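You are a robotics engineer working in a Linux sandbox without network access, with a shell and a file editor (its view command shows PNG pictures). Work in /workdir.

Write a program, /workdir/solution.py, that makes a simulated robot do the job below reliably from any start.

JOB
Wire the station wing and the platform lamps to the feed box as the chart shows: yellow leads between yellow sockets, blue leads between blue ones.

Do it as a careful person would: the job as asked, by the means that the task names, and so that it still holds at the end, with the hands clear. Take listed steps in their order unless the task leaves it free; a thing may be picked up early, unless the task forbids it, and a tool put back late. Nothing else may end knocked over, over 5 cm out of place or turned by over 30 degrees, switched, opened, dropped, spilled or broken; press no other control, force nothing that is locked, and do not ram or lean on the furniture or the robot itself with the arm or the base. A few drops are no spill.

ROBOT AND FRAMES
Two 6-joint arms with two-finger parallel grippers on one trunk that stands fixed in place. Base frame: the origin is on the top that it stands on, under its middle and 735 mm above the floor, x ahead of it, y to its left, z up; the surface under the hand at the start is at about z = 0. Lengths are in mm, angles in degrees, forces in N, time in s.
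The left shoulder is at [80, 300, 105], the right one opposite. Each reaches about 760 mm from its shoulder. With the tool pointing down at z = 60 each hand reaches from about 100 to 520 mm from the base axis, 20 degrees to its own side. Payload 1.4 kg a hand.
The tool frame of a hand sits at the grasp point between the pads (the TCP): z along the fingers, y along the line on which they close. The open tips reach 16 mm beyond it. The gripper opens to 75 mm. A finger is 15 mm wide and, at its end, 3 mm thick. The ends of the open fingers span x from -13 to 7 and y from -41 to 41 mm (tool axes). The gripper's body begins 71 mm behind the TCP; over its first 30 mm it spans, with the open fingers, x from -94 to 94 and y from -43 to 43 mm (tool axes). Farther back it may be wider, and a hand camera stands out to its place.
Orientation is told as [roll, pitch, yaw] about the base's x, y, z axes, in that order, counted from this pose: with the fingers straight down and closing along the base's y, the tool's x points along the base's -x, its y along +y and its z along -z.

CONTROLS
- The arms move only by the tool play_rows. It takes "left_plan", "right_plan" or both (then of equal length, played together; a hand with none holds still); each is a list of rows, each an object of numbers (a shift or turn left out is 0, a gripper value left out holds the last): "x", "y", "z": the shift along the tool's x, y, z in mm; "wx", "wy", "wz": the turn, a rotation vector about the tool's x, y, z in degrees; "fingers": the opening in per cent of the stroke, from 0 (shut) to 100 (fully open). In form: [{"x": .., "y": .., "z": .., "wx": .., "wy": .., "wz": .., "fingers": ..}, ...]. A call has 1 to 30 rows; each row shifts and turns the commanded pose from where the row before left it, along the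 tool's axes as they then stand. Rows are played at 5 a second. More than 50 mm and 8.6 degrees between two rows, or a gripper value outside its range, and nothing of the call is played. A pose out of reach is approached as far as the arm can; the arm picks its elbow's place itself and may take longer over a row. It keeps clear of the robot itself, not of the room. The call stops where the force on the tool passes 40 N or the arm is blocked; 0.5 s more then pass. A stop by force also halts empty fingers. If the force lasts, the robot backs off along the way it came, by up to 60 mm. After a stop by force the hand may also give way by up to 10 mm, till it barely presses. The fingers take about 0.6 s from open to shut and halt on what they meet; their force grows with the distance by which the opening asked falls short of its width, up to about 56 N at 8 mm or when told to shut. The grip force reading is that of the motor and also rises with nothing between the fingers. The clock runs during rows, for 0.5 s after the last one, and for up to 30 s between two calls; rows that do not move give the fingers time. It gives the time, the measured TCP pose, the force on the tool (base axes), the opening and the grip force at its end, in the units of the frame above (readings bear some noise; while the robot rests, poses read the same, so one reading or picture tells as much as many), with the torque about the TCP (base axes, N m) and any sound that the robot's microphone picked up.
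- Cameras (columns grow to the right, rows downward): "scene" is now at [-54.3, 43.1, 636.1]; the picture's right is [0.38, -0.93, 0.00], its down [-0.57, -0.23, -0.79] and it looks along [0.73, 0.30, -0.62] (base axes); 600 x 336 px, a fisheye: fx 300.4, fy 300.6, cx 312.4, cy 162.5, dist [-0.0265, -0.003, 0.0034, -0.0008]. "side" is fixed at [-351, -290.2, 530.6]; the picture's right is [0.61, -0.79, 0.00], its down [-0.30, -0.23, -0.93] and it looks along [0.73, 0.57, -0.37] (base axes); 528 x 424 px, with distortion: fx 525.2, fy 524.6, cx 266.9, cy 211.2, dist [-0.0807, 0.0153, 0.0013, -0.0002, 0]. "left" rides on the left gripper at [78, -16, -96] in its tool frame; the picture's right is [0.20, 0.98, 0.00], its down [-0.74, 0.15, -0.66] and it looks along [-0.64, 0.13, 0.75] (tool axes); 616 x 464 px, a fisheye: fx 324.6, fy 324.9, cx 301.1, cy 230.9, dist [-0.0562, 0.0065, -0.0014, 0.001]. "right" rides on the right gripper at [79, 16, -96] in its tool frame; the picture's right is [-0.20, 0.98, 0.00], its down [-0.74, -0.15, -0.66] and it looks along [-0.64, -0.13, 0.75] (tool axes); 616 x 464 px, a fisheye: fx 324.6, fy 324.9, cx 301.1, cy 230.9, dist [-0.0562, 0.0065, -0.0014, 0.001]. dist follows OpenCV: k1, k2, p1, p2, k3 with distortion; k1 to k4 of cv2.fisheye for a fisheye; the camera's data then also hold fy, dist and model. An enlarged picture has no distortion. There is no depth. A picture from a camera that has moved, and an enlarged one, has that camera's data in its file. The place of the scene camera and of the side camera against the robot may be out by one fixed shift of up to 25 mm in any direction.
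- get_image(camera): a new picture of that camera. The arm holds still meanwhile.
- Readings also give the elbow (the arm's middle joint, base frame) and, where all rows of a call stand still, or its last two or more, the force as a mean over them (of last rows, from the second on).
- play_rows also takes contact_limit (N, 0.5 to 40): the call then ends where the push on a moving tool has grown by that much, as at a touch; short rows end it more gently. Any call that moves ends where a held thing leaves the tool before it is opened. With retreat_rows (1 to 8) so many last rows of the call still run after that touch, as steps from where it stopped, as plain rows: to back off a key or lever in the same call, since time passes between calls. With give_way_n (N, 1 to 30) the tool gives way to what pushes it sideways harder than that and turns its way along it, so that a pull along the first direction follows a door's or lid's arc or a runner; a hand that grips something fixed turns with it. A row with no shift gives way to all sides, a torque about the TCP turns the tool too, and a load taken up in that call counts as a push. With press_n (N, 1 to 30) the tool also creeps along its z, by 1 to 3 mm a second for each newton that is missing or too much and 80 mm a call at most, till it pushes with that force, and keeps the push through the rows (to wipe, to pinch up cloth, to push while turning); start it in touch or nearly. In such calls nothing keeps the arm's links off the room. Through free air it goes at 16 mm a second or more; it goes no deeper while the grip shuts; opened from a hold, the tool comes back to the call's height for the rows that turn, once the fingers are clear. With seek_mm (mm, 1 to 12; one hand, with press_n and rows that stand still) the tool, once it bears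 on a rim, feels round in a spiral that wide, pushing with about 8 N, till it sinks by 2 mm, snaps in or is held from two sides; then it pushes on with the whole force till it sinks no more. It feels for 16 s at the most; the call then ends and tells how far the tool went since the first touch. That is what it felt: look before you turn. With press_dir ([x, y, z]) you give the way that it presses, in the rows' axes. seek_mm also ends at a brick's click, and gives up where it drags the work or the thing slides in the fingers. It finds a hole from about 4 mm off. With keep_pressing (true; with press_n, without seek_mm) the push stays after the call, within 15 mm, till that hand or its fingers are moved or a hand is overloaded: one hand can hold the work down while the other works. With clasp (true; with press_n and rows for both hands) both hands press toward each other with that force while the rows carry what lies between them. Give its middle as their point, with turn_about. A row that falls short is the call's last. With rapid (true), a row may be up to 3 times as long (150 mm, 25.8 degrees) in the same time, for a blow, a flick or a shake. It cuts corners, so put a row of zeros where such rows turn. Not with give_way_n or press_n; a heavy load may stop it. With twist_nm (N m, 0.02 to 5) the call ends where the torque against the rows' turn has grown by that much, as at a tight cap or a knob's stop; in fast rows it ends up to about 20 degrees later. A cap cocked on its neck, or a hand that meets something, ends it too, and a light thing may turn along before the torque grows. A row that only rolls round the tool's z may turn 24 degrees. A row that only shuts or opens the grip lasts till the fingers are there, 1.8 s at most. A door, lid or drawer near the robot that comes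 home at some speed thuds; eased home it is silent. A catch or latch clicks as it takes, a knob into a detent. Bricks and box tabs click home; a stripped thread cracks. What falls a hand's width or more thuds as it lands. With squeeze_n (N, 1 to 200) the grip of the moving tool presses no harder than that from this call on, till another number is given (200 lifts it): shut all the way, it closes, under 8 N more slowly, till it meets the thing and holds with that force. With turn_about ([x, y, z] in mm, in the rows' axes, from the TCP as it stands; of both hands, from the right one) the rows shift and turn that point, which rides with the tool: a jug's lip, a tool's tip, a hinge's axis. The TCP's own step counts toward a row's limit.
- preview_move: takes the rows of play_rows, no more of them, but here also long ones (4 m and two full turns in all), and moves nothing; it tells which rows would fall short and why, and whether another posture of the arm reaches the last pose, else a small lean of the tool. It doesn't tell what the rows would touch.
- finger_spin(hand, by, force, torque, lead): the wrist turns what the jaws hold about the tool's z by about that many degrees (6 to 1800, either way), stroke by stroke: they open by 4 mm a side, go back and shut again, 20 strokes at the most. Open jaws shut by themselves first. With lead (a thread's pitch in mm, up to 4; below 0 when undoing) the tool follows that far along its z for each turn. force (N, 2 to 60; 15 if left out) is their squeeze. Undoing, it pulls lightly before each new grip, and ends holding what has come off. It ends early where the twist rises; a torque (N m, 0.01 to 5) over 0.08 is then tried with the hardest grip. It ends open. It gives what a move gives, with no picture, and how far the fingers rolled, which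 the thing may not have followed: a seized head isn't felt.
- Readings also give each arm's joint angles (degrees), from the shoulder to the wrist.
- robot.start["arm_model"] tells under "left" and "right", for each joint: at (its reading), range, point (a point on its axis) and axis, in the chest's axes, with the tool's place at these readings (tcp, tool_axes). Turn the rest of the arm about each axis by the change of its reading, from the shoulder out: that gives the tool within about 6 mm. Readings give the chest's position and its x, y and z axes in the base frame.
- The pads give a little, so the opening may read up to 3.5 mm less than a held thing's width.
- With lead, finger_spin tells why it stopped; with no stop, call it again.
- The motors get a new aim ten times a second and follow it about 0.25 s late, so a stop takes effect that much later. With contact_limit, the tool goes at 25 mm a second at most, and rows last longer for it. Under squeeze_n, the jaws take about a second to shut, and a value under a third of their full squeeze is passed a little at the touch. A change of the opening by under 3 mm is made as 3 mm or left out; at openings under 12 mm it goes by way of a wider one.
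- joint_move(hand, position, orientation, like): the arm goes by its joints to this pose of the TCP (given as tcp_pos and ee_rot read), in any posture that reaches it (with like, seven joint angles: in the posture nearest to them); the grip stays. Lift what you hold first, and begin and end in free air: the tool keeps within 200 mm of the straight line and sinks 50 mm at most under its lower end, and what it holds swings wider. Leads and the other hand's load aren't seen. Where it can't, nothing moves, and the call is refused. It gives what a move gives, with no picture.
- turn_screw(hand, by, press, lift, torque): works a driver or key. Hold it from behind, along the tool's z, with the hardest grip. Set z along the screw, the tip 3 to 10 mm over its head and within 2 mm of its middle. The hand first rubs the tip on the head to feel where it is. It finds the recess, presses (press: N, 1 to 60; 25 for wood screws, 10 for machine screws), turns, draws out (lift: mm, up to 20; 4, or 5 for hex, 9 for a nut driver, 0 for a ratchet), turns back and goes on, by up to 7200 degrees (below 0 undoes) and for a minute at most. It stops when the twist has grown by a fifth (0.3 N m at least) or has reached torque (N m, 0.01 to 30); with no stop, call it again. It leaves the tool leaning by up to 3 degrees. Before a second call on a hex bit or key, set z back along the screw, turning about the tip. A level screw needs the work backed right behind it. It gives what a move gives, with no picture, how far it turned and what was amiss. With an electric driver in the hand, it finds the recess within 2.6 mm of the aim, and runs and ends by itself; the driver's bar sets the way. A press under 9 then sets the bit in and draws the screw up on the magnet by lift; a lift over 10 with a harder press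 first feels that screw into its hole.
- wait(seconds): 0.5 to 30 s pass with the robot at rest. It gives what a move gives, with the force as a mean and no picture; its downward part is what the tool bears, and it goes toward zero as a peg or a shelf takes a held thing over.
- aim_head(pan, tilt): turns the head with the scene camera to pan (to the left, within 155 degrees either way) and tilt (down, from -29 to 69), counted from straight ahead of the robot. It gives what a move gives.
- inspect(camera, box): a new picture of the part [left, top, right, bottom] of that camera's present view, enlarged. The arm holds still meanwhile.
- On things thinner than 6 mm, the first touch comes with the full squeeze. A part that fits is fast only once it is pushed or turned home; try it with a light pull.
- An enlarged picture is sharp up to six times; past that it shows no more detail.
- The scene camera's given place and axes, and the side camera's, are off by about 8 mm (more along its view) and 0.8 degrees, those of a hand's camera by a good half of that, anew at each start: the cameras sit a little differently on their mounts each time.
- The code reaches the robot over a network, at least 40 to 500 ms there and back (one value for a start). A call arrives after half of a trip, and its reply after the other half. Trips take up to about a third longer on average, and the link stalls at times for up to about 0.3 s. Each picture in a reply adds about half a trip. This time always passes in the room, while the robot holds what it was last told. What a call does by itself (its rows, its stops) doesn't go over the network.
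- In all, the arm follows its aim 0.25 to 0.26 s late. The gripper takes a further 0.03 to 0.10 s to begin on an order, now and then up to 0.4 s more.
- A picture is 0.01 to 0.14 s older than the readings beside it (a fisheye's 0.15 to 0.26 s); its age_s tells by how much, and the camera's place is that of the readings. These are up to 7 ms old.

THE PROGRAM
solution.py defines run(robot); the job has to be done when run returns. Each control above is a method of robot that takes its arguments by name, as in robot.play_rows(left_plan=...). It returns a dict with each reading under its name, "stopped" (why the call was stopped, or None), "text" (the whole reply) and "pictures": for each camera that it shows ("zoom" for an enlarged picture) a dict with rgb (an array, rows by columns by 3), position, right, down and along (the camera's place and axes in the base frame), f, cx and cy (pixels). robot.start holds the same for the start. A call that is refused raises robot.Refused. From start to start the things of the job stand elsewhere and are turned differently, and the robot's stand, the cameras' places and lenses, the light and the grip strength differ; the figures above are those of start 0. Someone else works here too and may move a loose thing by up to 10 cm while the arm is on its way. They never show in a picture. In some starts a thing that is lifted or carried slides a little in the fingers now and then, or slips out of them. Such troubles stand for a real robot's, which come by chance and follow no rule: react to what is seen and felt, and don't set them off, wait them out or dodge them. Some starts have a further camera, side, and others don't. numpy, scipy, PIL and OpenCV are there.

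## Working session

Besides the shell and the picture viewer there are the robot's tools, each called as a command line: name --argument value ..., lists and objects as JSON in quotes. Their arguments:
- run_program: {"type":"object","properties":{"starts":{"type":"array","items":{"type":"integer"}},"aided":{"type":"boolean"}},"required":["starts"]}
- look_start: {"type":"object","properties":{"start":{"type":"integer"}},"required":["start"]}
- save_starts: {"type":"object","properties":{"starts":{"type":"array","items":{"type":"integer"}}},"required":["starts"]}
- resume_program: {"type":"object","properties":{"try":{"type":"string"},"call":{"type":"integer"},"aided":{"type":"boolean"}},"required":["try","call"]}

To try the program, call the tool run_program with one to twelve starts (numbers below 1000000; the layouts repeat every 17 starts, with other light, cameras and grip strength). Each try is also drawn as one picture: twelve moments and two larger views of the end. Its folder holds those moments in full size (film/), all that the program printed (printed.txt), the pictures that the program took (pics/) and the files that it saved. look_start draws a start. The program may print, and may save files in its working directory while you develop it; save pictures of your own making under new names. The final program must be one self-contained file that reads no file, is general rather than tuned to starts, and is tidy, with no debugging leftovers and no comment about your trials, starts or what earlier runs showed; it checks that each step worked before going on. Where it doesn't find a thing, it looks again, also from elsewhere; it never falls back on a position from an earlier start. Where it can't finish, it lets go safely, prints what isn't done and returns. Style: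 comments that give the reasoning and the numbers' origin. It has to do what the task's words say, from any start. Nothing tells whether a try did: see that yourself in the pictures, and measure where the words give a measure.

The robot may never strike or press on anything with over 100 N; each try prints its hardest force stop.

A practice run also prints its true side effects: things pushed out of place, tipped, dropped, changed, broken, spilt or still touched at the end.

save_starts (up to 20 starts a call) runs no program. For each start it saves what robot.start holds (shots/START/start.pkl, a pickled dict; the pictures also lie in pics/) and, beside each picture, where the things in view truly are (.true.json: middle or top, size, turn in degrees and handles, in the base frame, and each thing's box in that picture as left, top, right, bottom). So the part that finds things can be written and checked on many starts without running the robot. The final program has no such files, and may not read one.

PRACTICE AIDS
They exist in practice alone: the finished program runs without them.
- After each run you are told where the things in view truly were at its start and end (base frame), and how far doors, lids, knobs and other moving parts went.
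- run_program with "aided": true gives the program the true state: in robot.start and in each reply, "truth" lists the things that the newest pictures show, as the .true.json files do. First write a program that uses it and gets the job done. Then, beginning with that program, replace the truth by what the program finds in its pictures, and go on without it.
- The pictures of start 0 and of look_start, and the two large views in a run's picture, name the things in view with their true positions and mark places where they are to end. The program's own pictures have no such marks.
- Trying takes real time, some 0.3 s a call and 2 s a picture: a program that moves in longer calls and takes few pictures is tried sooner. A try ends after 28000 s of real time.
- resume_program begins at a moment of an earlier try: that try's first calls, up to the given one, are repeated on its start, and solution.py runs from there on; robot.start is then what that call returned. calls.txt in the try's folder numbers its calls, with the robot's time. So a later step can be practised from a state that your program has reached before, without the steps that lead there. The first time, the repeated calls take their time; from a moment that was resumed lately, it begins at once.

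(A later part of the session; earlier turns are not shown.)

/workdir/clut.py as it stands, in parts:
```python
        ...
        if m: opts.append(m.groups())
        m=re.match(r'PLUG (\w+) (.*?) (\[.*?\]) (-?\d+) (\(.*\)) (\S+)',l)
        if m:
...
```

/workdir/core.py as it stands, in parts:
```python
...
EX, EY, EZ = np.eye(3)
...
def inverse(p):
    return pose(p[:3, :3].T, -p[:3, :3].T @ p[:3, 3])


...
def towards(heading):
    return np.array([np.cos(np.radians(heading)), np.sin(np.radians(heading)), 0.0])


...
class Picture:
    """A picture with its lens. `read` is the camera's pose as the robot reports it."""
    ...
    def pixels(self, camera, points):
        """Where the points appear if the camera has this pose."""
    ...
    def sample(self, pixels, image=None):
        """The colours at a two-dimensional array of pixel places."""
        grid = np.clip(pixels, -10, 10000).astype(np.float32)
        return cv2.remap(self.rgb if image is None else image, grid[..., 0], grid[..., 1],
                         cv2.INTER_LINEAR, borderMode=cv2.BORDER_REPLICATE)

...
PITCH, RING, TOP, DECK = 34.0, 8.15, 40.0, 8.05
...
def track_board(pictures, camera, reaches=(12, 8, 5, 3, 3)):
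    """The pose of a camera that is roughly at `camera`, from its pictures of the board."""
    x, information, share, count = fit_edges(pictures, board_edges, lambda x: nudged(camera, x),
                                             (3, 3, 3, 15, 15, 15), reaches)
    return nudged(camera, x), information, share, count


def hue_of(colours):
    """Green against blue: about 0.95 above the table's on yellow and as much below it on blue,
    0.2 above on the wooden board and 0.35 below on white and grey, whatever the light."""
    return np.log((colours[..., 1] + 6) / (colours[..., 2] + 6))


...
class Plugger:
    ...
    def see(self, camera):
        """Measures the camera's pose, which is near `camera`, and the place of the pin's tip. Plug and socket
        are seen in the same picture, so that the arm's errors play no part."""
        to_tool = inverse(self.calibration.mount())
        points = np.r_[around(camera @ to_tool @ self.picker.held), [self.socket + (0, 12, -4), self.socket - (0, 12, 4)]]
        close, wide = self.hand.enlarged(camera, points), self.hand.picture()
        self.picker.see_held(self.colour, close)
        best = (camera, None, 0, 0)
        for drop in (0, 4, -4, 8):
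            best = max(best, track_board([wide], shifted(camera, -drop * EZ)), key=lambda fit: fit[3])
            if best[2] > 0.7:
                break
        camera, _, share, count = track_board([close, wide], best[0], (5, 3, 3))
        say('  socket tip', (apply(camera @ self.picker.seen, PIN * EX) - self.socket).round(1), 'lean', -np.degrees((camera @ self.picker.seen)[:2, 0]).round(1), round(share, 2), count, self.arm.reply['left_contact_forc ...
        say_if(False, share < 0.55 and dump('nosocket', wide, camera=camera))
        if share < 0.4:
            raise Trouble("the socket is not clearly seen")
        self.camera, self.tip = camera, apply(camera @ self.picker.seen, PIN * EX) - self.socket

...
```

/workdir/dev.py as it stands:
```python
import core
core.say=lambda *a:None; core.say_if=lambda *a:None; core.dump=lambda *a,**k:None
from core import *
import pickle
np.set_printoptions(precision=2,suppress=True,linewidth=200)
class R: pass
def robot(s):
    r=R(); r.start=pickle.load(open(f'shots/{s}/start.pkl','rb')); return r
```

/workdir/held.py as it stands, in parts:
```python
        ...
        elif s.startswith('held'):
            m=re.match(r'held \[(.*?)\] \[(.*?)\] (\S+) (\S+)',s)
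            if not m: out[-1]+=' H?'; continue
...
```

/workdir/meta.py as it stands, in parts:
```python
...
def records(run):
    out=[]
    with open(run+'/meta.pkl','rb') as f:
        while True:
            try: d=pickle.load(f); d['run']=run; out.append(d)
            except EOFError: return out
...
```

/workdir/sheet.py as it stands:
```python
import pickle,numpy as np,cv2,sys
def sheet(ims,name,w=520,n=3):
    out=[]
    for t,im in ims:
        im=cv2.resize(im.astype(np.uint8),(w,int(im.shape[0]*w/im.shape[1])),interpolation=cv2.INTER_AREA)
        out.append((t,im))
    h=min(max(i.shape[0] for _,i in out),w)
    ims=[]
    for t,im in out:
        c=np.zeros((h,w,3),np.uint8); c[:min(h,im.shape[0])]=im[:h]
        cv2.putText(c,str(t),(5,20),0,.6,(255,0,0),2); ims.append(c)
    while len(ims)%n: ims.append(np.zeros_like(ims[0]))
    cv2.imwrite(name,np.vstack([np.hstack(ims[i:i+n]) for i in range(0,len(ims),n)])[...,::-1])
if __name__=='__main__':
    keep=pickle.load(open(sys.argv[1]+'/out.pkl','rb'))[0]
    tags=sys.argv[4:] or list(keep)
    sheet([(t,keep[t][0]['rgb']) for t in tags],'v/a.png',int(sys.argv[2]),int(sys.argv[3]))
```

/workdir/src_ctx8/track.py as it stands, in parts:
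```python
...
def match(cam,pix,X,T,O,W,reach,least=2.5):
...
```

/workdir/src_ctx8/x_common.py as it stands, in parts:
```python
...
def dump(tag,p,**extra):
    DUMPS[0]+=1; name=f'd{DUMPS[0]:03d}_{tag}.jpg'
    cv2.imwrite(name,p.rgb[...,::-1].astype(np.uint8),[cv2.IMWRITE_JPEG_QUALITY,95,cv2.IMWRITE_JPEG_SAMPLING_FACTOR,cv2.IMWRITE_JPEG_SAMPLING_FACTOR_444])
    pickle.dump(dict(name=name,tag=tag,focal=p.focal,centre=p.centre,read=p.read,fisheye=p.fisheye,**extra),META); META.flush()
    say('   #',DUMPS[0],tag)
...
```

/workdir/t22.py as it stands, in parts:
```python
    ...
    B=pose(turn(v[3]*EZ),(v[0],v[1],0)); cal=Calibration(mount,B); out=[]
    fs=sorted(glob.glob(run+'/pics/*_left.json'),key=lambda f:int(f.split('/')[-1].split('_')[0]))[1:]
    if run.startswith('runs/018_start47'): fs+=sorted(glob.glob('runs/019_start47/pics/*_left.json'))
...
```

View /workdir/v/a.png

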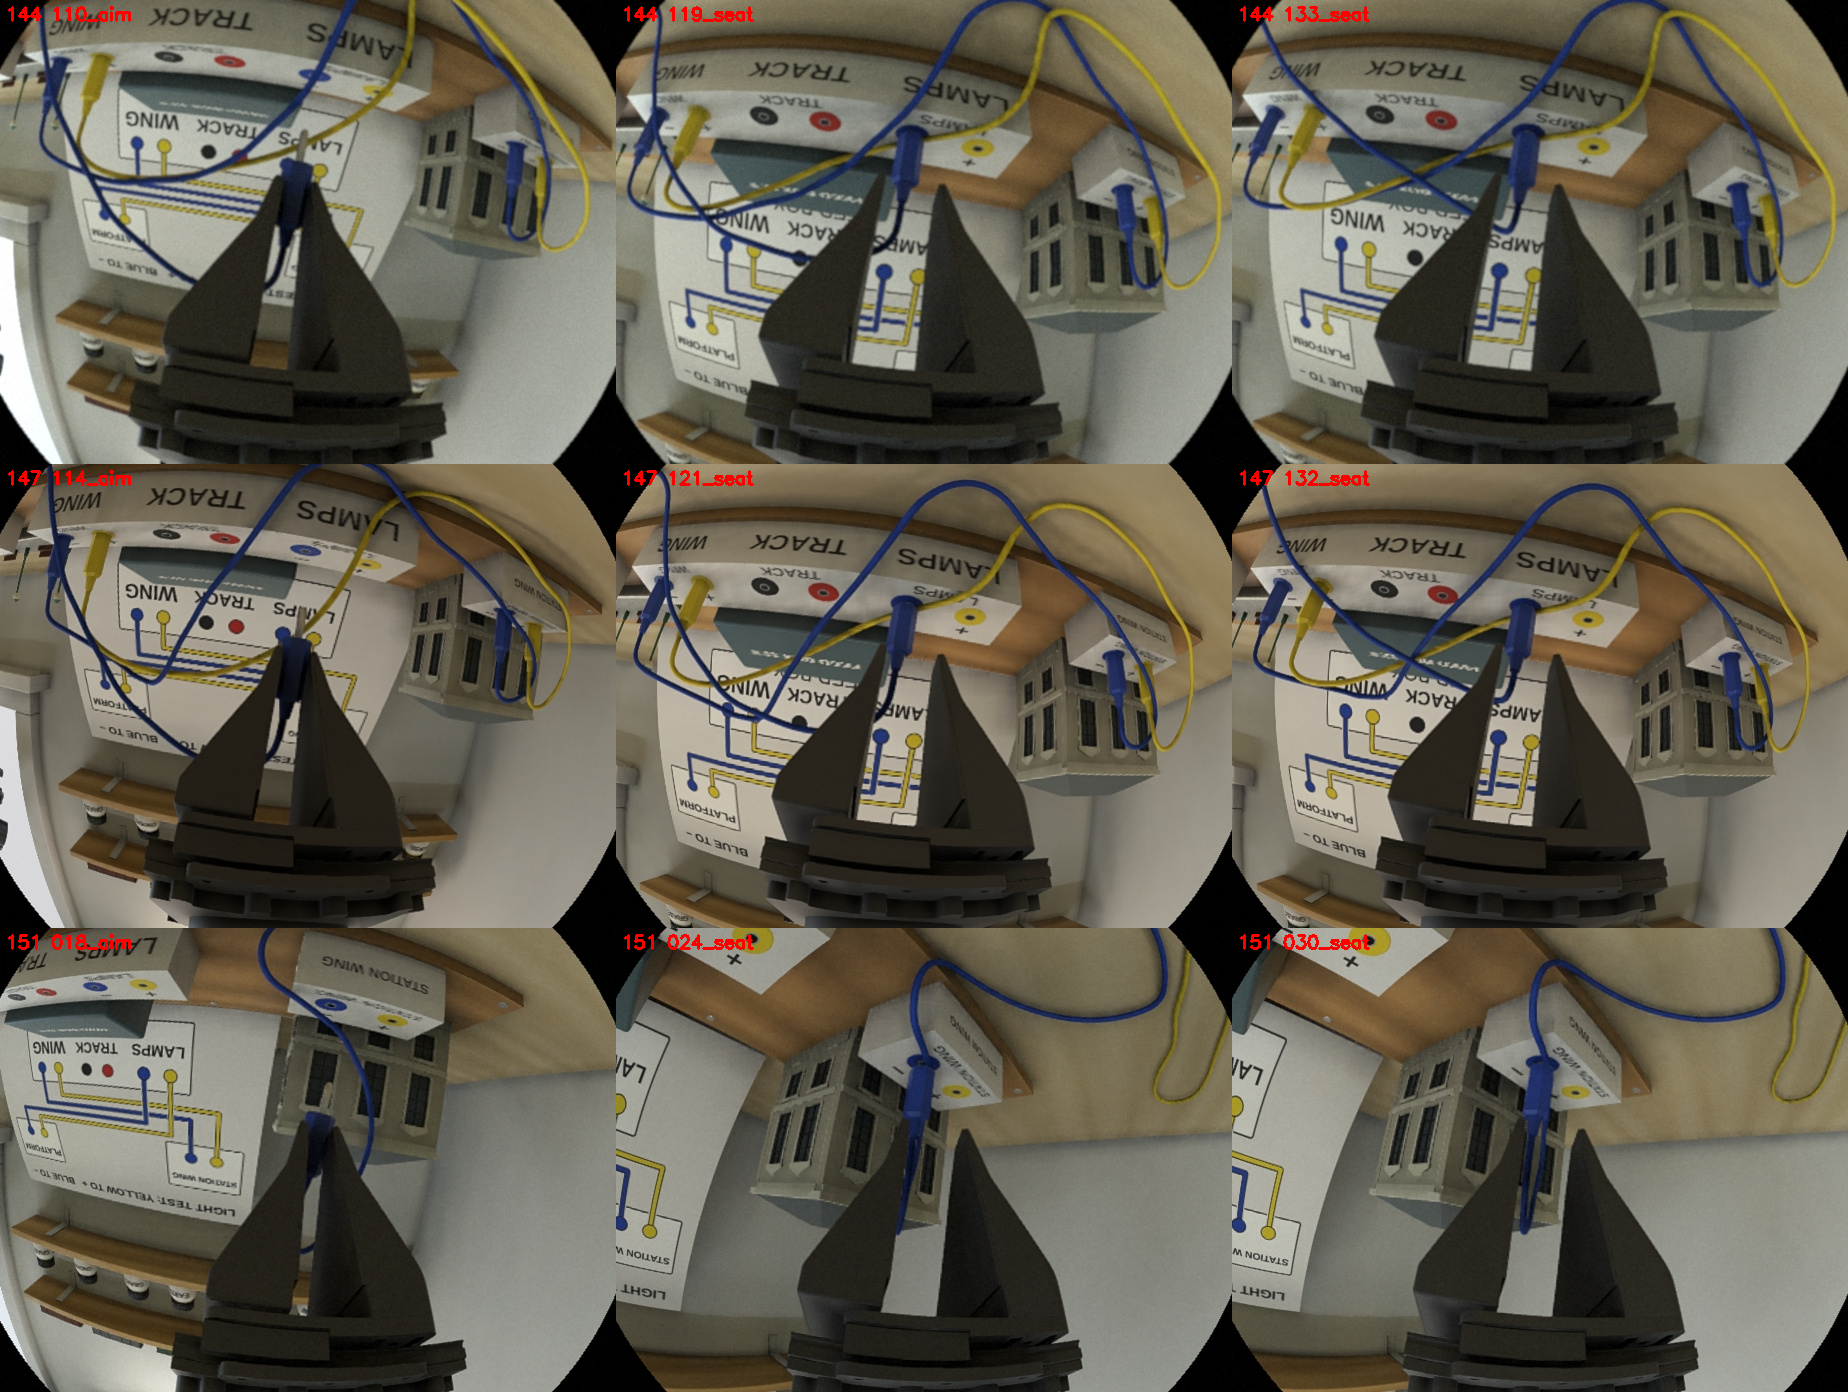

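```bash
cd /workdir && cat src/x13.py; cat cross.py; cat meta.py; head -c 600 runs/031_start138/calls.txt; grep -c . runs/031_start138/calls.txt
```

```text
def run(robot):
    arm = Arm(robot)
    lens = Picture(robot.get_image(camera="left")["pictures"]["left"])
    mount = inverse(read_tool(robot.start)) @ lens.read
    scene = Picture(robot.get_image(camera="scene")["pictures"]["scene"])
    def look(tag):
        tool = read_tool(arm.reply)
        say(tag, arm.q.round(1), arm.width, arm.reply['left_contact_force'])
        dump(tag, Picture(robot.inspect(camera="left", box=lens.box(mount, apply(hold(), [(20, 0, 0), (-70, 0, 0), (0, 25, 0), (0, -25, 0)])))["pictures"]["zoom"]))
        dump(tag, Picture(robot.inspect(camera="scene", box=scene.box(scene.read, [apply(tool, (-30, 0, -10))], 36))["pictures"]["zoom"]))
    look('pivoted')
    arm.grip(16, squeeze_n=200)
    look('open')
    arm.grip(0)
    look('shut')
    arm.command = arm.q + (0, 2, 0, 0, 0, 0)
    arm.follow([raised(arm.q, 12 * k / 3) for k in (1, 2, 3, 3)])
    look('up')
import sys,glob,re
from dev import *
import meta
from sheet import sheet
res=[]
for d in sorted(glob.glob('runs/02[2-4]_start*')):
    L=open(d+'/log.txt').read().split('\n'); recs={int(r['name'][1:4]):r for r in meta.records(d)}
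    y=None
    for i,l in enumerate(L):
        m=re.match(r'\s+SOCKET (\S+)',l)
        if m: y=float(m.group(1)); first=True
        m=re.match(r'\s+# (\d+) aim',l)
        if m and first:
            first=False
            r=recs[int(m.group(1))]; p=meta.picture(r); cam=r['camera']; s=np.array([0,y,TOP])
            pts=np.array([[s+k*towards(a)*(1.25,1,0) for a in range(0,360,6)] for k in (10,11,12,13)])
            hue=hue_of(p.sample(p.pixels(cam,pts))); hue=hue-np.median(hue)
            sc=[np.clip((v*hue-0.45)/0.3,0,1).min(0).sum() for v in (1,-1)]
            out=next((k.strip() for k in L[i:] if re.match(r'\s*(INSERTED|TROUBLE)',k)),'')
            g=np.stack(np.meshgrid(np.linspace(30,-30,240),np.linspace(30,-30,240)),-1)[...,::-1]
            im=p.sample(p.pixels(cam,s+np.concatenate([g,np.zeros((240,240,1))],-1))).clip(0,255).astype(np.uint8)
            res.append((max(sc),np.round(sc,1),d[5:].replace('_start',':'),int(m.group(1)),y,out,im))
res.sort(key=lambda r:-r[0]); print(len(res))
for r in res[:24]: print(*r[1:6])
sheet([(f'{r[2]} {r[3]} {r[0]:.1f}',r[6]) for r in res[:24]],'v/a.png',240,6)
import pickle,cv2,numpy as np,core
def records(run):
    out=[]
    with open(run+'/meta.pkl','rb') as f:
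        while True:
            try: d=pickle.load(f); d['run']=run; out.append(d)
            except EOFError: return out
def picture(d):
    p=core.Picture.__new__(core.Picture); p.rgb=cv2.imread(d['run']+'/'+d['name'])[...,::-1].astype(np.float32)
    p.size=np.array(p.rgb.shape[1::-1]); p.read,p.focal,p.centre,p.fisheye=d['read'],d['focal'],d['centre'],d['fisheye']; return p
1 0.8 s play_rows
2 4.1 s play_rows
3 5.6 s aim_head
4 6.8 s wait
5 6.9 s get_image
6 7.7 s inspect
7 7.9 s inspect
8 8.2 s inspect
9 11.2 s play_rows
10 11.3 s get_image
11 14.8 s play_rows
12 14.9 s get_image
13 17.6 s play_rows
14 17.7 s get_image
15 21.6 s play_rows
16 21.7 s get_image
17 26.8 s play_rows
18 26.9 s get_image
19 27.2 s inspect
20 27.4 s inspect
21 27.7 s inspect
22 27.9 s inspect
23 28.8 s inspect
24 30.2 s inspect
25 30.6 s inspect
26 34.3 s play_rows
27 41.0 s play_rows
28 42.1 s play_rows
29 42.2 s get_image
30 42.6 s inspect
31 43.9 s play_rows
32 46.3 s play_rows
33 46824
```

```bash
cd /workdir && cat src/p1_geometry.py src/p6_survey.py; sed -n 1,60p src/p2_board.py
```

```text
from contextlib import suppress
from functools import lru_cache, partial
from itertools import islice, permutations, product

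import cv2
import numpy as np
from scipy.ndimage import gaussian_filter1d
from scipy.spatial import ConvexHull


class Trouble(Exception):
    """A step did not work; the hand lets go, and the job goes on from a new look."""


# ---------------------------------------------------------------- geometry
# Lengths are in mm and angles in degrees; a pose is a 4 x 4 matrix.

EX, EY, EZ = np.eye(3)
DOWN = np.diag([-1.0, 1.0, -1.0])  # the tool's axes at roll = pitch = yaw = 0


def unit(v):
    v = np.asarray(v, float)
    return v / np.maximum(np.linalg.norm(v, axis=-1, keepdims=True), 1e-12)


def turn(vector):
    """The rotation matrix of a rotation vector."""
    return cv2.Rodrigues(np.radians(np.asarray(vector, float)))[0]


def turn_of(matrix):
    """The rotation vector of a rotation matrix (of less than half a turn)."""
    m = matrix[:3, :3]
    sine = np.array([m[2, 1] - m[1, 2], m[0, 2] - m[2, 0], m[1, 0] - m[0, 1]]) / 2
    return unit(sine) * np.degrees(np.arctan2(np.linalg.norm(sine), (np.trace(m) - 1) / 2))


def pose(axes=np.eye(3), place=(0, 0, 0)):
    out = np.eye(4)
    out[:3, :3], out[:3, 3] = axes, place
    return out


def inverse(p):
    return pose(p[:3, :3].T, -p[:3, :3].T @ p[:3, 3])


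def apply(p, points):
    return np.asarray(points, float) @ p[:3, :3].T + p[:3, 3]


def shifted(p, by):
    return pose(p[:3, :3], p[:3, 3] + by)


def nudged(p, by):
    """The pose turned about its own origin by by[:3] and shifted by by[3:]."""
    return pose(turn(by[:3]) @ p[:3, :3], p[:3, 3] + by[3:])


def difference(a, b):
    """What nudges pose b onto pose a."""
    return np.r_[turn_of(a[:3, :3] @ b[:3, :3].T), a[:3, 3] - b[:3, 3]]


def heading_of(v):
    return np.degrees(np.arctan2(v[1], v[0]))


def towards(heading):
    return np.array([np.cos(np.radians(heading)), np.sin(np.radians(heading)), 0.0])


def wrapped(angle):
    return (angle + 180) % 360 - 180


def jacobian(function, x, step=1e-3):
    value = function(x)
    return value, np.stack([(function(x + d * step) - value) / step for d in np.eye(len(x))], -1)


class Picture:
    """A picture with its lens. `read` is the camera's pose as the robot reports it."""

    def __init__(self, data):
        self.rgb = data["rgb"].astype(np.float32)
        self.size = np.array(self.rgb.shape[1::-1])
        u, _, v = np.linalg.svd(np.array([data["right"], data["down"], data["along"]], float).T)
        self.read = pose(u @ v, data["position"])
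        self.focal = np.array([data["f"], data.get("fy", data["f"])])
        self.centre = np.array([data["cx"], data["cy"]])
        self.fisheye = data["dist"] if data.get("model") == "fisheye" else None

    def _stretch(self, angle):
        k, a2 = self.fisheye, angle * angle
        return 1 + a2 * (k[0] + a2 * (k[1] + a2 * (k[2] + a2 * k[3])))

    def pixels(self, camera, points):
        """Where the points appear if the camera has this pose."""
        p = (np.asarray(points, float) - camera[:3, 3]) @ camera[:3, :3]
        if self.fisheye is None:
            scale = 1 / np.maximum(p[..., 2], 1e-3)
        else:
            radius = np.hypot(p[..., 0], p[..., 1]) + 1e-9
            angle = np.arctan2(radius, p[..., 2])
            scale = angle * self._stretch(angle) / radius
        return p[..., :2] * scale[..., None] * self.focal + self.centre

    def rays(self, camera, pixels):
        p = (np.asarray(pixels, float) - self.centre) / self.focal
        if self.fisheye is None:
            local = unit(np.concatenate([p, np.ones_like(p[..., :1])], -1))
        else:
            angle = bent = np.linalg.norm(p, axis=-1, keepdims=True)
            for _ in range(8):
                angle = bent / self._stretch(angle)
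            local = np.concatenate([unit(p) * np.sin(angle), np.cos(angle)], -1)
        return local @ camera[:3, :3].T

    def shows(self, pixels, border=3):
        return ((pixels > border) & (pixels < self.size - 1 - border)).all(-1)

    def sample(self, pixels, image=None):
        """The colours at a two-dimensional array of pixel places."""
        grid = np.clip(pixels, -10, 10000).astype(np.float32)
        return cv2.remap(self.rgb if image is None else image, grid[..., 0], grid[..., 1],
                         cv2.INTER_LINEAR, borderMode=cv2.BORDER_REPLICATE)

    def box(self, camera, points, least=50):
        """The part of this picture around the points, as `inspect` wants it."""
        p = self.pixels(camera, points).reshape(-1, 2)
        half = np.minimum(np.maximum((p.max(0) - p.min(0)) / 2, least), self.size / 2)
        middle = np.clip((p.max(0) + p.min(0)) / 2, half, self.size - half)
        return [int(v) for v in np.r_[middle - half, middle + half]]


# ---------------------------------------------------------------- the view from the head

class Survey:
    """Finds the board and the loose plugs with the head's camera while the arm is parked."""

    AREA = (-450, -520), (135, 520)  # all that the arm can reach

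    def __init__(self, robot):
        self.robot = robot
        self.board = self.camera = self.wide = self.top = None
        self.views, self.close = [], []

    def picture(self):
        return Picture(self.robot.get_image(camera="scene")["pictures"]["scene"])

    def zoom(self, box):
        return Picture(self.robot.inspect(camera="scene", box=box)["pictures"]["zoom"])

    def enlarged(self, points):
        return self.zoom(self.wide.box(self.camera, points))

    def find_board(self):
        for pan, tilt in ((25, 52), (55, 45), (-5, 45), (25, 35), (85, 45), (-35, 45)):
            self.robot.aim_head(pan=pan, tilt=tilt)
            self.robot.wait(seconds=0.5)
            wide = self.wide = self.picture()
            for guess in board_guesses(wide):
                self.camera, _, share, count = track_board([wide], inverse(guess) @ wide.read, (6, 4, 3, 3))
                # On the board itself three quarters of the edges fit, elsewhere less than half.
                if share > 0.6 and count > 300:
                    close = [self.enlarged([(-30, y - 110, 0), (30, y + 110, TOP)]) for y in (-170, 0, 170)]
                    self.camera = track_board(close, self.camera, (8, 5, 3, 3))[0]
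                    seen = wide.read @ inverse(self.camera)
                    self.board = pose(turn(heading_of(seen[:3, 0]) * EZ), seen[:3, 3] * (1, 1, 0))
                    return True
        return False

    def look(self):
        """Takes the pictures for what follows. Cords show only if the work area is enlarged, in four parts."""
        self.wide, self.close = self.picture(), []
        left, top, right, bottom = self.wide.box(self.camera, list(product((-280, 60), (-340, 340), [0])))
        x, y = (left + right) // 2, (top + bottom) // 2
        self.views = [self.zoom([a, b, c, d]) for (a, c), (b, d)
                      in product(((left, x + 2), (x - 2, right)), ((top, y + 2), (y - 2, bottom)))] + [self.wide]
        self.top = TopView(self.views, self.camera, *self.AREA)
        dump('survey', self.enlarged([(-250, -330, 0), (-250, 330, 0), (60, -330, 100), (60, 330, 100)]), camera=self.camera)

    def showing(self, pictures, point, border):
        return next((p for p in pictures if p.shows(p.pixels(self.camera, point), border)), None)

    def filled(self, socket, colour):
        """How much of the space over a socket has this colour: nearly all if a plug stands there, over a third if
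        a cord then hides it, and up to a half for a cord alone. Lower than 10 mm, the socket's ring would count."""
        across = unit(np.cross(self.camera[:3, 3] - socket, EZ))
        points = np.array([[socket + a * across + z * EZ for a in range(-3, 4)] for z in range(10, 25)])
        picture = self.showing(self.views, socket + 17 * EZ, 20) or self.wide
        share = strength_of(hue_of(picture.sample(picture.pixels(self.camera, points))) - self.top.table_hue, colour).mean()
        say_if(share < 0.8, '  STANDS', socket[1], round(share, 2))
        return share

    def plugs(self, colour, count, level, taken):
        """The `count` things at this level that look most like lying plugs of this colour, apart from the plugs in
        the `taken` sockets. Each has its pose and a mark: over 1.5 for a plug in full view, up to 1.2 for cords."""
        top = TopView(self.views, self.camera, *self.AREA, level) if level else self.top
        eye, upright = self.camera[:3, 3], np.reshape([socket + z * EZ for socket in taken for z in range(0, 40, 4)], (-1, 3))
        free = (match for match in top.plugs(colour, 0.5)
                if (np.linalg.norm(np.cross(upright - eye, unit(apply(match[0], MIDDLE) - eye)), axis=1) > 8).all())
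        for plug, *scores in islice(free, count):
            middle, heading, fits = apply(plug, MIDDLE), heading_of(plug[:3, 0]), []
            if not self.showing(self.close, middle, 80):
                self.close.append(self.enlarged([middle]))
            picture = self.showing(self.close, middle, 80) or self.close[-1]
            for (by, score), roll in product(zip((0, 180), scores), (0, 30)):
                start = lying(middle, heading + by) @ pose(turn(roll * EX))
                fit, share = fit_plug(picture, self.camera, start, colour, (3, 3, 10, 5, 5, 1))
                fits.append((flat(fit), score + share))
            say('  survey', colour, np.round(scores, 2), np.round([f[1] for f in fits], 2), middle, round(heading))
            yield max(fits, key=lambda fit: fit[1])


# ---------------------------------------------------------------- the board
# All work is planned in the board's frame: x to the board's back, y to its left, z up,
# the origin on the table under the middle of the feed box's socket strip.
# The sizes were measured on enlarged pictures of the board.

PITCH, RING, TOP, DECK = 34.0, 8.15, 40.0, 8.05
FRONT, BACK, EDGE, END = -20.1, 26.1, -24.1, 309.0
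STRIP, SMALL = 116.0, 38.05
PAIRS = {"STATION WING": 214.8, "LAMPS": 77.95, "TRACK": 0.0, "WING": -77.95, "PLATFORM": -214.8}
RED, GREEN, BLUE = np.eye(3)


def socket_place(pair, colour):
    """In each pair the yellow (+) socket is the left one."""
    return np.array([0, PAIRS[pair] + (PITCH if colour == "yellow" else -PITCH) / 2, TOP])


def socket_boxes():
    return [((FRONT, PAIRS[pair] - half, DECK), (BACK, PAIRS[pair] + half, TOP))
            for pair, half in (("STATION WING", SMALL), ("TRACK", STRIP), ("PLATFORM", SMALL))]


SOLIDS = np.array(socket_boxes() + [
    ((28, -59, 8), (101, 59, 50)),       # the feed box's case
    ((43, 182, 8), (123, 291, 110)),     # the station
    ((48, -299, 8), (105, -129, 19)),    # the platform
])
BOARD = np.concatenate([SOLIDS, [((EDGE, -END, 0), (135, END, DECK))]])
LEVELS = (0, DECK, 19, TOP, 50)  # the tops that a plug could come to lie on
LAMPS = ((70, -290, 0), (88, -140, 75))
BACKDROP = ((135, -330, 0), (400, 330, 290))  # the chart leans behind the board


def height_under(points, blocks, margin=0):
    """The top of the highest block within `margin` of each point; the table is at 0."""
    p = np.asarray(points)[..., None, :2]
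    over = ((p > blocks[:, 0, :2] - margin) & (p < blocks[:, 1, :2] + margin)).all(-1)
    return (over * blocks[:, 1, 2]).max(-1)


class Edges:
    """Points on a thing's edges, each with the edge's direction, the direction that leads
    out of the thing, and the mix of colour channels that rises on the way out.
    A crease has no way out (0, 0, 0): there the mix may rise or fall."""

    def __init__(self, rows):
        self.points, self.along, self.out, self.mix = np.array(rows, float).reshape(-1, 4, 3).transpose(1, 0, 2)

    def part(self, keep):
        return Edges(np.stack([self.points, self.along, self.out, self.mix], 1)[keep])

    def in_picture(self, picture, camera):
        """The edge points' pixels and the outward normals there."""
        at = picture.pixels(camera, self.points)
        along = picture.pixels(camera, self.points + 0.05 * self.along) - at
        normal = unit(along[:, ::-1] * [-1, 1])
        out = picture.pixels(camera, self.points + 0.05 * self.out) - at
        return at, normal * np.where((out * normal).sum(1) < 0, -1, 1)[:, None]
```

```bash
cd /workdir && cat src/p4_plug.py
```

```text
# ---------------------------------------------------------------- the plugs
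# A plug's frame: the origin at the shoulder where the pin leaves the body, x towards the tip.
# Lying on the table it rests on a flat of its six-sided body, with z up.

PIN, AXIS_HEIGHT = 14.0, 5.6
MIDDLE = np.array([-13.5, 0.0, 0.0])  # of the body
BODY = ((0.0, 5.4), (-1.0, 6.43), (-25.0, 6.43), (-27.0, 4.93))  # x and the radius of the corners there
RELIEF = ((-27.0, 3.5), (-35.0, 2.3))
# Mixes of red, green and blue that are lower on a plug than on the table, the chart or a finger.
OUTSIDE = {"blue": np.array([1.0, 0.0, -0.6]), "yellow": np.array([0.0, -0.5, 1.0])}


def lying(middle, heading):
    axes = turn(heading * EZ)
    return pose(axes, middle - axes @ MIDDLE)


def flat(plug):
    return lying(apply(plug, MIDDLE), heading_of(plug[:3, 0]))


def level_of(plug):
    """The height of the surface that a plug lies on."""
    return min(LEVELS, key=lambda level: abs(level + AXIS_HEIGHT - apply(plug, MIDDLE)[2]))


def plug_edges(eye, colour):
    """The outline and the creases of a plug's body, and the outline of its relief, as seen from `eye`."""
    corners = np.array([[(x, r * np.cos(a), r * np.sin(a)) for a in np.radians(np.arange(0, 360, 60))]
                        for x, r in BODY])
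    following = np.roll(corners, -1, 1)
    sides = unit(np.cross(corners[1:] - corners[:-1], following[:-1] - corners[:-1]))
    normals = np.concatenate([np.tile(EX, (1, 6, 1)), sides, np.tile(-EX, (1, 6, 1))])
    rows = []

    def add(a, b, first, second, count):
        facing = sum(normal @ unit(eye - a) > 0.03 for normal in (first, second))
        if facing:
            rows.extend(edge_line(a, b, *((first + second, OUTSIDE[colour]) if facing == 1 else (0 * EX, (1, 1, 1))), count))

    for k in range(6):
        add(corners[1, k], corners[2, k], normals[2, k], normals[2, k - 1], 24)
        for ring in range(4):
            add(corners[ring, k], following[ring, k], normals[ring, k], normals[ring + 1, k], 6)
    across = unit(np.cross(EX, eye))
    for out in (across, -across):
        (x0, r0), (x1, r1) = RELIEF
        rows += edge_line(x0 * EX + r0 * out, x1 * EX + r1 * out, out, OUTSIDE[colour], 9)[2:]
    return Edges(rows)


def fit_plug(picture, camera, plug, colour, spread, clear=None, near=False):
    """Fits a plug's edges, starting from the pose `plug`, which is `near` if it is less than a millimetre out.
    `spread` bounds its turns and shifts along its own axes; clear(points) tells which points are not hidden.
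    Gives the pose and the share of the edges that fit."""
    def edges_from(eye, creases):
        edges = plug_edges(eye, colour)
        keep = edges.out.any(1) | creases
        return edges.part(keep if clear is None else keep & clear(apply(plug, edges.points)))

    def placed(x):
        return plug @ pose(place=MIDDLE) @ pose(turn(x[:3]), x[3:]) @ pose(place=-MIDDLE)

    # The creases lie close together and mislead from afar, so the outline comes first.
    mm = picture.focal[0] / np.linalg.norm(plug[:3, 3] - camera[:3, 3])
    for creases, reaches in ((False, (5 * mm, 4 * mm, 2 * mm, mm)), (True, (0.7 * mm, 0.4 * mm, 3, 3)))[near:]:
        x, _, share, _ = fit_edges([picture], lambda eye: edges_from(eye, creases),
                                   lambda x: inverse(placed(x)) @ camera, spread, [max(int(r), 3) for r in reaches])
        plug = placed(x)
    return plug, share


def strength_of(hue, colour):
    """How surely, from 0 to 1, a hue, counted from the table's, is this colour."""
    return np.clip((hue - 0.38 if colour == "yellow" else -hue - 0.45) / 0.3, 0, 1).astype(np.float32)


class TopView:
    """A map of what lies on the table, or at another level, with one cell to the mm. It is made from
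    pictures of one camera, the sharpest first, and holds for each colour how surely a cell has it."""

    def __init__(self, pictures, camera, low, high, level=0.0):
        x, y = np.meshgrid(np.arange(low[0], high[0]), np.arange(low[1], high[1]))
        self.points = np.stack([x, y, np.full(x.shape, level + AXIS_HEIGHT)], -1)
        seen, hue = np.zeros(x.shape, bool), np.zeros(x.shape, np.float32)
        for picture in pictures:
            pixels = picture.pixels(camera, self.points)
            new = picture.shows(pixels) & ~seen
            hue[new] = hue_of(picture.sample(pixels, cv2.GaussianBlur(picture.rgb, (0, 0), 0.8)))[new]
            seen |= new
        on_table = seen & ((x < EDGE) | (np.abs(y) > END))
        self.table_hue = np.median(hue[on_table]) if on_table.any() else np.median(hue)
        self.colour = {colour: seen * strength_of(hue - self.table_hue, colour) for colour in OUTSIDE}
        self.cells = {colour: self.points[(strength > 0.5) & on_table] - 2 * EZ for colour, strength in self.colour.items()}
        # A plug may lean on an edge, with its middle a little beyond what bears it.
        self.at_level = np.any([abs(height_under(self.points, BOARD, margin) - level) < 1 for margin in (-5, 5)], 0)

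    def clutter(self, tool, own, colour, margin=3):
        """The area (mm^2) of cords and plugs that fingers at this pose would come down on or sweep up,
        not counting the plug of this colour that lies at `own` and the start of its cord."""
        area = 0
        for kind, points in self.cells.items():
            points = points[np.abs(points - tool[:3, 3]).max(1) < 60]
            local = apply(inverse(own), points)
            foreign = (np.abs(local[:, 1]) > 8.5) | (local[:, 0] > 3) | (local[:, 0] < -55) | (kind != colour)
            points = apply(inverse(tool), points[foreign])
            points[:, 1] = np.maximum(np.abs(points[:, 1]) - OPEN / 2, 0)
            area += (outside(points, 0) < margin).sum()
        return area

    def plugs(self, colour, least):
        """What looks like lying plugs of this colour, best first: the pose, how well a plug's shape matches
        there (0.9 or more for a plug in full view, up to 0.75 for cords), and how well it would if turned round."""
        grid = np.stack(np.meshgrid(*[np.arange(-26, 27)] * 2), -1)
        parts = ((1.0, -26, -1, 0, 5), (0.35, -37, -28, 0, 2.2),                     # body and relief
                 (-0.5, -26, 0, 9.5, 13), (-0.5, 1.5, 8, 0, 6), (-0.25, -39, -32, 6, 9))  # bare around them
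        scores = []
        for heading in range(0, 360, 10):
            along = grid @ towards(heading)[:2] + MIDDLE[0]
            across = np.abs(grid @ towards(heading + 90)[:2])
            masks = [(w, (along > a) & (along < b) & (across >= c) & (across < d)) for w, a, b, c, d in parts]
            kernel = sum(w * mask / mask.sum() for w, mask in masks) / 1.35
            scores.append(cv2.filter2D(self.colour[colour], -1, kernel.astype(np.float32)))
        best, which = np.max(scores, 0) * self.at_level, np.argmax(scores, 0)
        while best.max() > least:
            cell = np.unravel_index(best.argmax(), best.shape)
            heading = 10 * which[cell]
            yield lying(self.points[cell], heading), best[cell], scores[which[cell] - 18][cell]
            ends = [np.round(cell[::-1] + k * towards(heading)[:2]).astype(int).tolist() for k in (-14, 14)]
            cv2.line(best, *ends, 0, 15)
```

```bash
cd /workdir && cp -r src src_ctx9; cat dev.py; ls runs/031_start147/pics | head -12; cat runs/031_start147/pics/$(ls runs/031_start147/pics | grep left.json | sed -n 5p); grep -n "def hue_of" -A6 src/p2_board.py; grep -n "def track_board" -A16 src/p2_board.py; cat sheet.py | head -20
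```

```text
import core
core.say=lambda *a:None; core.say_if=lambda *a:None; core.dump=lambda *a,**k:None
from core import *
import pickle
np.set_printoptions(precision=2,suppress=True,linewidth=200)
class R: pass
def robot(s):
    r=R(); r.start=pickle.load(open(f'shots/{s}/start.pkl','rb')); return r
000_left.json
000_left.png
000_right.json
000_right.png
000_scene.json
000_scene.png
000_side.json
000_side.png
006_scene.json
006_scene.png
007_zoom.json
007_zoom.png
{"position": [373.1, 369.8, 227.6], "right": [0.7383, 0.6735, -0.0359], "down": [0.4226, -0.4205, 0.8029], "along": [0.5256, -0.6079, -0.5952], "f": 324.6, "cx": 301.1, "cy": 230.9, "fy": 324.9, "dist": [-0.0562, 0.0065, -0.0014, 0.001], "model": "fisheye", "age_s": 0.252}181:def hue_of(colours):
182-    """Green against blue: about 0.95 above the table's on yellow and as much below it on blue,
183-    0.2 above on the wooden board and 0.35 below on white and grey, whatever the light."""
184-    return np.log((colours[..., 1] + 6) / (colours[..., 2] + 6))
185-
186-
187-def board_guesses(picture):
174:def track_board(pictures, camera, reaches=(12, 8, 5, 3, 3)):
175-    """The pose of a camera that is roughly at `camera`, from its pictures of the board."""
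176-    x, information, share, count = fit_edges(pictures, board_edges, lambda x: nudged(camera, x),
177-                                             (3, 3, 3, 15, 15, 15), reaches)
178-    return nudged(camera, x), information, share, count
179-
180-
181-def hue_of(colours):
182-    """Green against blue: about 0.95 above the table's on yellow and as much below it on blue,
183-    0.2 above on the wooden board and 0.35 below on white and grey, whatever the light."""
184-    return np.log((colours[..., 1] + 6) / (colours[..., 2] + 6))
185-
186-
187-def board_guesses(picture):
188-    """Poses in the base frame at which the board's eight yellow and blue rings meet spots
189-    of those colours, best first."""
190-    cell, low = 2.0, np.array([0.0, -600.0])
import pickle,numpy as np,cv2,sys
def sheet(ims,name,w=520,n=3):
    out=[]
    for t,im in ims:
        im=cv2.resize(im.astype(np.uint8),(w,int(im.shape[0]*w/im.shape[1])),interpolation=cv2.INTER_AREA)
        out.append((t,im))
    h=min(max(i.shape[0] for _,i in out),w)
    ims=[]
    for t,im in out:
        c=np.zeros((h,w,3),np.uint8); c[:min(h,im.shape[0])]=im[:h]
        cv2.putText(c,str(t),(5,20),0,.6,(255,0,0),2); ims.append(c)
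    while len(ims)%n: ims.append(np.zeros_like(ims[0]))
    cv2.imwrite(name,np.vstack([np.hstack(ims[i:i+n]) for i in range(0,len(ims),n)])[...,::-1])
if __name__=='__main__':
    keep=pickle.load(open(sys.argv[1]+'/out.pkl','rb'))[0]
    tags=sys.argv[4:] or list(keep)
    sheet([(t,keep[t][0]['rgb']) for t in tags],'v/a.png',int(sys.argv[2]),int(sys.argv[3]))
```

```bash
cd /workdir && cat > aimset.py <<'EOF'
import sys,glob,re,json,os
from dev import *
import meta
def load(f):
    j=json.load(open(f)); j['rgb']=cv2.imread(f[:-5]+'.png')[...,::-1]; return Picture(j)
def collect(d):
    L=open(d+'/log.txt').read().split('\n'); recs={int(r['name'][1:4]):r for r in meta.records(d)}
    lefts=sorted(glob.glob(d+'/pics/*_left.json'),key=lambda f:int(os.path.basename(f).split('_')[0]))
    pos=np.array([json.load(open(f))['position'] for f in lefts]); out=[]
    for i,l in enumerate(L):
        m=re.match(r'\s+SOCKET (\S+)',l)
        if m: y=float(m.group(1)); first=True
        m=re.match(r'PLUG (\w+)',l)
        if m: colour=m.group(1)
        m=re.match(r'\s+# (\d+) aim',l)
        if m and first:
            first=False; r=recs[int(m.group(1))]
            k=int(np.linalg.norm(pos-r['read'][:3,3],axis=1).argmin())
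            rest=[]
            for q in L[i:]:
                if re.match(r'\s*(press|TROUBLE)',q): break
                if 'socket tip' in q: rest.append(float(re.search(r'\[(.*?)\]',q).group(1).split()[2]))
            res=next((q.strip() for q in L[i:] if re.match(r'\s*(INSERTED|TROUBLE)',q)),'')
            views=[(lefts[k],r['camera'],None)]; last=load(lefts[k]); cam=r['camera']
            for n,h in enumerate(rest):
                p=load(lefts[k+1+n]); cam=cam@inverse(last.read)@p.read; last=p
                cam,_,share,_=track_board([p],cam); views.append((lefts[k+1+n],cam,h))
            out.append(dict(run=d[5:].replace('_start',':'),id=int(m.group(1)),y=y,colour=colour,res=res,views=views))
    return out
if __name__=='__main__':
    from multiprocessing import Pool
    with Pool(2) as P: A=sum(P.map(collect,sorted(glob.glob('runs/02[2-4]_start*')+glob.glob('runs/031_start*'))),[])
    pickle.dump(A,open('aims.pkl','wb')); print(len(A))
    for a in A:
        m=re.match(r'INSERTED (\w+) (\S+)',a['res'])
        if m and float(m.group(2))<13.15: print(a['run'],a['id'],a['y'],a['colour'],a['res'],[v[2] for v in a['views']],a['views'][0][1][:3,3].round(0),a['views'][1][1][:3,3].round(0))
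EOF
time python3 aimset.py
```

```text
327
023:100 29 -197.8 yellow INSERTED True 12 260.3 [None, 8.3, 3.5] [-170. -210.  101.] [-139. -214.   51.]
023:100 111 -60.95 yellow INSERTED False 9.7 707.7 [None, 5.9, 4.9, 6.0] [-122. -179.  102.] [-103. -165.   55.]
024:103 126 -94.95 blue INSERTED False 7.5 831.2 [None, 5.5, 5.8, 2.3] [-118. -213.   84.] [ -94. -194.   47.]
024:104 21 197.8 blue INSERTED True 12.9 170.1 [None, 13.7, 4.2, -1.0] [-158.  183.  108.] [-140.  186.   77.]
024:111 154 94.95 yellow INSERTED True 12.6 1285.3 [None, 6.6, 4.6, 4.3] [-165.   83.   96.] [-146.   83.   66.]
024:115 44 -197.8 yellow INSERTED False 11.4 333.4 [None, 8.4, 5.0, 2.0] [-167. -214.   96.] [-141. -213.   66.]
024:115 97 -94.95 blue INSERTED False 10.4 664.9 [None, 9.3, 4.2, 1.9] [-118. -213.   96.] [-100. -198.   65.]
024:115 116 60.95 blue INSERTED False 9.9 786.6 [None, 10.6, 4.3, 4.8] [-168.   46.   98.] [-143.   45.   69.]
024:120 19 -197.8 yellow INSERTED False 10.6 237.9 [None, 4.3, 4.9, 2.6, 2.5] [-168. -218.   91.] [-143. -215.   52.]
024:120 48 231.8 yellow INSERTED False 8.7 469.8 [None, 21.7, 4.9] [-166.  197.  104.] [-144.  201.   72.]
024:120 103 197.8 blue INSERTED False 7.6 927.0 [None, 23.6, 3.0, 0.6, 1.5] [-166.  180.  100.] [-144.  180.   71.]
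024:120 165 -60.95 yellow INSERTED False 6.3 1386.5 [None, 8.8, 4.3] [-121. -182.   93.] [-102. -165.   56.]
024:120 216 -94.95 blue INSERTED False 10.8 1796.0 [None, 8.2, 3.4, 3.9] [-120. -215.   87.] [ -99. -198.   50.]
024:123 80 197.8 blue INSERTED False 10.5 574.1 [None, 12.5, 3.9, 1.1, 4.4] [-167.  177.   95.] [-140.  185.   74.]
024:123 99 -60.95 yellow INSERTED True 13.1 678.5 [None, 9.2, 3.7, 3.4, 4.1] [-119. -182.  102.] [ -95. -169.   71.]
031:138 21 197.8 blue INSERTED True 12.7 186.2 [None, 12.6, 3.6, 1.3] [-162.  179.  102.] [-144.  183.   70.]
031:138 79 231.8 yellow INSERTED True 13.0 540.2 [None, 10.4, 5.1, 8.8, 3.7] [-161.  198.   97.] [-143.  205.   67.]
031:139 36 231.8 yellow INSERTED False 4.5 301.4 [None, 15.8, 2.3, 2.4] [-155.  189.  101.] [-133.  195.   69.]
031:144 110 60.95 blue INSERTED True 12.6 919.7 [None, 9.7, 4.7] [-156.   47.  101.] [-134.   50.   73.]
031:147 114 60.95 blue INSERTED False 11.9 802.9 [None, 8.7, 3.6] [-166.   49.   99.] [-140.   51.   66.]
031:151 18 197.8 blue INSERTED False 8.6 189.6 [None, 12.3, 2.3] [-157.  176.  103.] [-139.  180.   68.]
031:151 126 60.95 blue INSERTED False 12.0 1026.3 [None, 8.0, 4.6] [-159.   39.   94.] [-132.   41.   64.]
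real	0m33.251s
user	0m56.288s
sys	0m1.325s
```

```bash
cd /workdir && cat > wall.py <<'EOF'
from aimset import *
from sheet import sheet
A=pickle.load(open('aims.pkl','rb'))
W=np.array([[11*towards(a)+h*EZ for a in range(0,360,6)] for h in np.arange(1.5,21,1.0)])
def cordy(p,cam,s):
    pts=s+W; eye=cam[:3,3]
    white=np.median(hue_of(p.sample(p.pixels(cam,np.array([[s+(x,y,0) for x in range(-16,23,2)] for y in (-17,-14,-11,11,14,17)])))))
    hue=hue_of(p.sample(p.pixels(cam,pts)))-white
    foot=eye+(pts-eye)*((eye[2]-TOP)/np.maximum(eye[2]-pts[...,2:],1e-3))
    ring=np.min([np.linalg.norm(foot-s-(0,d,0),axis=-1) for d in (0,34,-34)],0)<RING+2.5
    return hue,ring
res=[]
for a in A:
    if len(a['views'])<2: continue
    s=np.array([0,a['y'],TOP]); P=[(load(f),c) for f,c,h in a['views'][:2]]
    (h0,r0),(h1,r1)=[cordy(p,c,s) for p,c in P]
    ms=[(np.minimum(h0,h1)>0.9)&~(r0&r1),(np.maximum(h0,h1)<-0.45)&~(r0&r1)]
    res.append((max(m.sum() for m in ms),[int(m.sum()) for m in ms],a,ms[0]|ms[1]))
res.sort(key=lambda r:-r[0]); ims=[]
print(np.array([r[0] for r in res])[:70])
for sc,two,a,m in res[:24]:
    print(two,a['run'],a['id'],a['y'],a['res'][:22])
    s=np.array([0,a['y'],TOP]); crops=[]
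    for f,c,h in a['views'][:2]:
        p=load(f); u,v=p.pixels(c,s+12*EZ); g=np.stack(np.meshgrid(np.linspace(u+70,u-70,280),np.linspace(v+45,v-45,180)),-1)
        im=p.sample(g).clip(0,255).astype(np.uint8).copy()
        for q in p.pixels(c,s+W[m]): cv2.circle(im,(int((u+70-q[0])*2),int((v+45-q[1])*2)),1,(255,0,0),-1)
        crops.append(im)
    ims.append((f"{a['run']} {a['id']} {sc}",np.hstack(crops)))
sheet(ims,'v/a.png',480,4)
EOF
python3 wall.py
```

```text
[148 139  96  90  79  76  74  74  70  69  64  58  56  56  54  45  45  40  39  27  25  23  23  22  19  18  17  14  10   9   8   7   6   6   6   5   3   3   3   2   1   1   1   0   0   0   0   0   0
   0   0   0   0   0   0   0   0   0   0   0   0   0   0   0   0   0   0   0   0   0]
[0, 148] 024:104 80 231.8 INSERTED True 14.0 441
[0, 139] 024:109 79 -60.95 INSERTED True 13.7 533
[96, 0] 022:67 110 -60.95 INSERTED True 650.0
[90, 79] 023:101 90 -60.95 INSERTED True 13.7 595
[0, 79] 024:104 124 60.95 INSERTED True 13.8 655
[0, 76] 031:138 79 231.8 INSERTED True 13.0 540
[46, 74] 022:53 98 60.95 INSERTED True 601.5
[0, 74] 023:100 76 231.8 INSERTED True 13.5 506
[70, 0] 031:141 106 60.95 INSERTED True 13.7 802
[0, 69] 024:111 53 231.8 INSERTED True 13.5 438
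[64, 6] 031:148 92 60.95 INSERTED True 13.6 688
[58, 0] 031:136 42 231.8 INSERTED True 14.1 315
[0, 56] 024:111 154 94.95 INSERTED True 12.6 128
[0, 56] 031:151 70 231.8 INSERTED True 14.3 574
[0, 54] 024:120 103 197.8 INSERTED False 7.6 927
[0, 45] 023:94 64 231.8 INSERTED True 13.3 434
[0, 45] 023:96 99 60.95 INSERTED True 13.9 549
[0, 40] 031:151 18 197.8 INSERTED False 8.6 189
[0, 39] 022:62 119 60.95 INSERTED True 716.2
[27, 9] 022:63 107 60.95 INSERTED True 679.2
[0, 25] 024:108 99 60.95 INSERTED True 13.2 781
[23, 0] 023:101 47 231.8 INSERTED True 13.8 343
[0, 23] 031:144 110 60.95 INSERTED True 12.6 919
[18, 22] 031:151 126 60.95 INSERTED False 12.0 10
```

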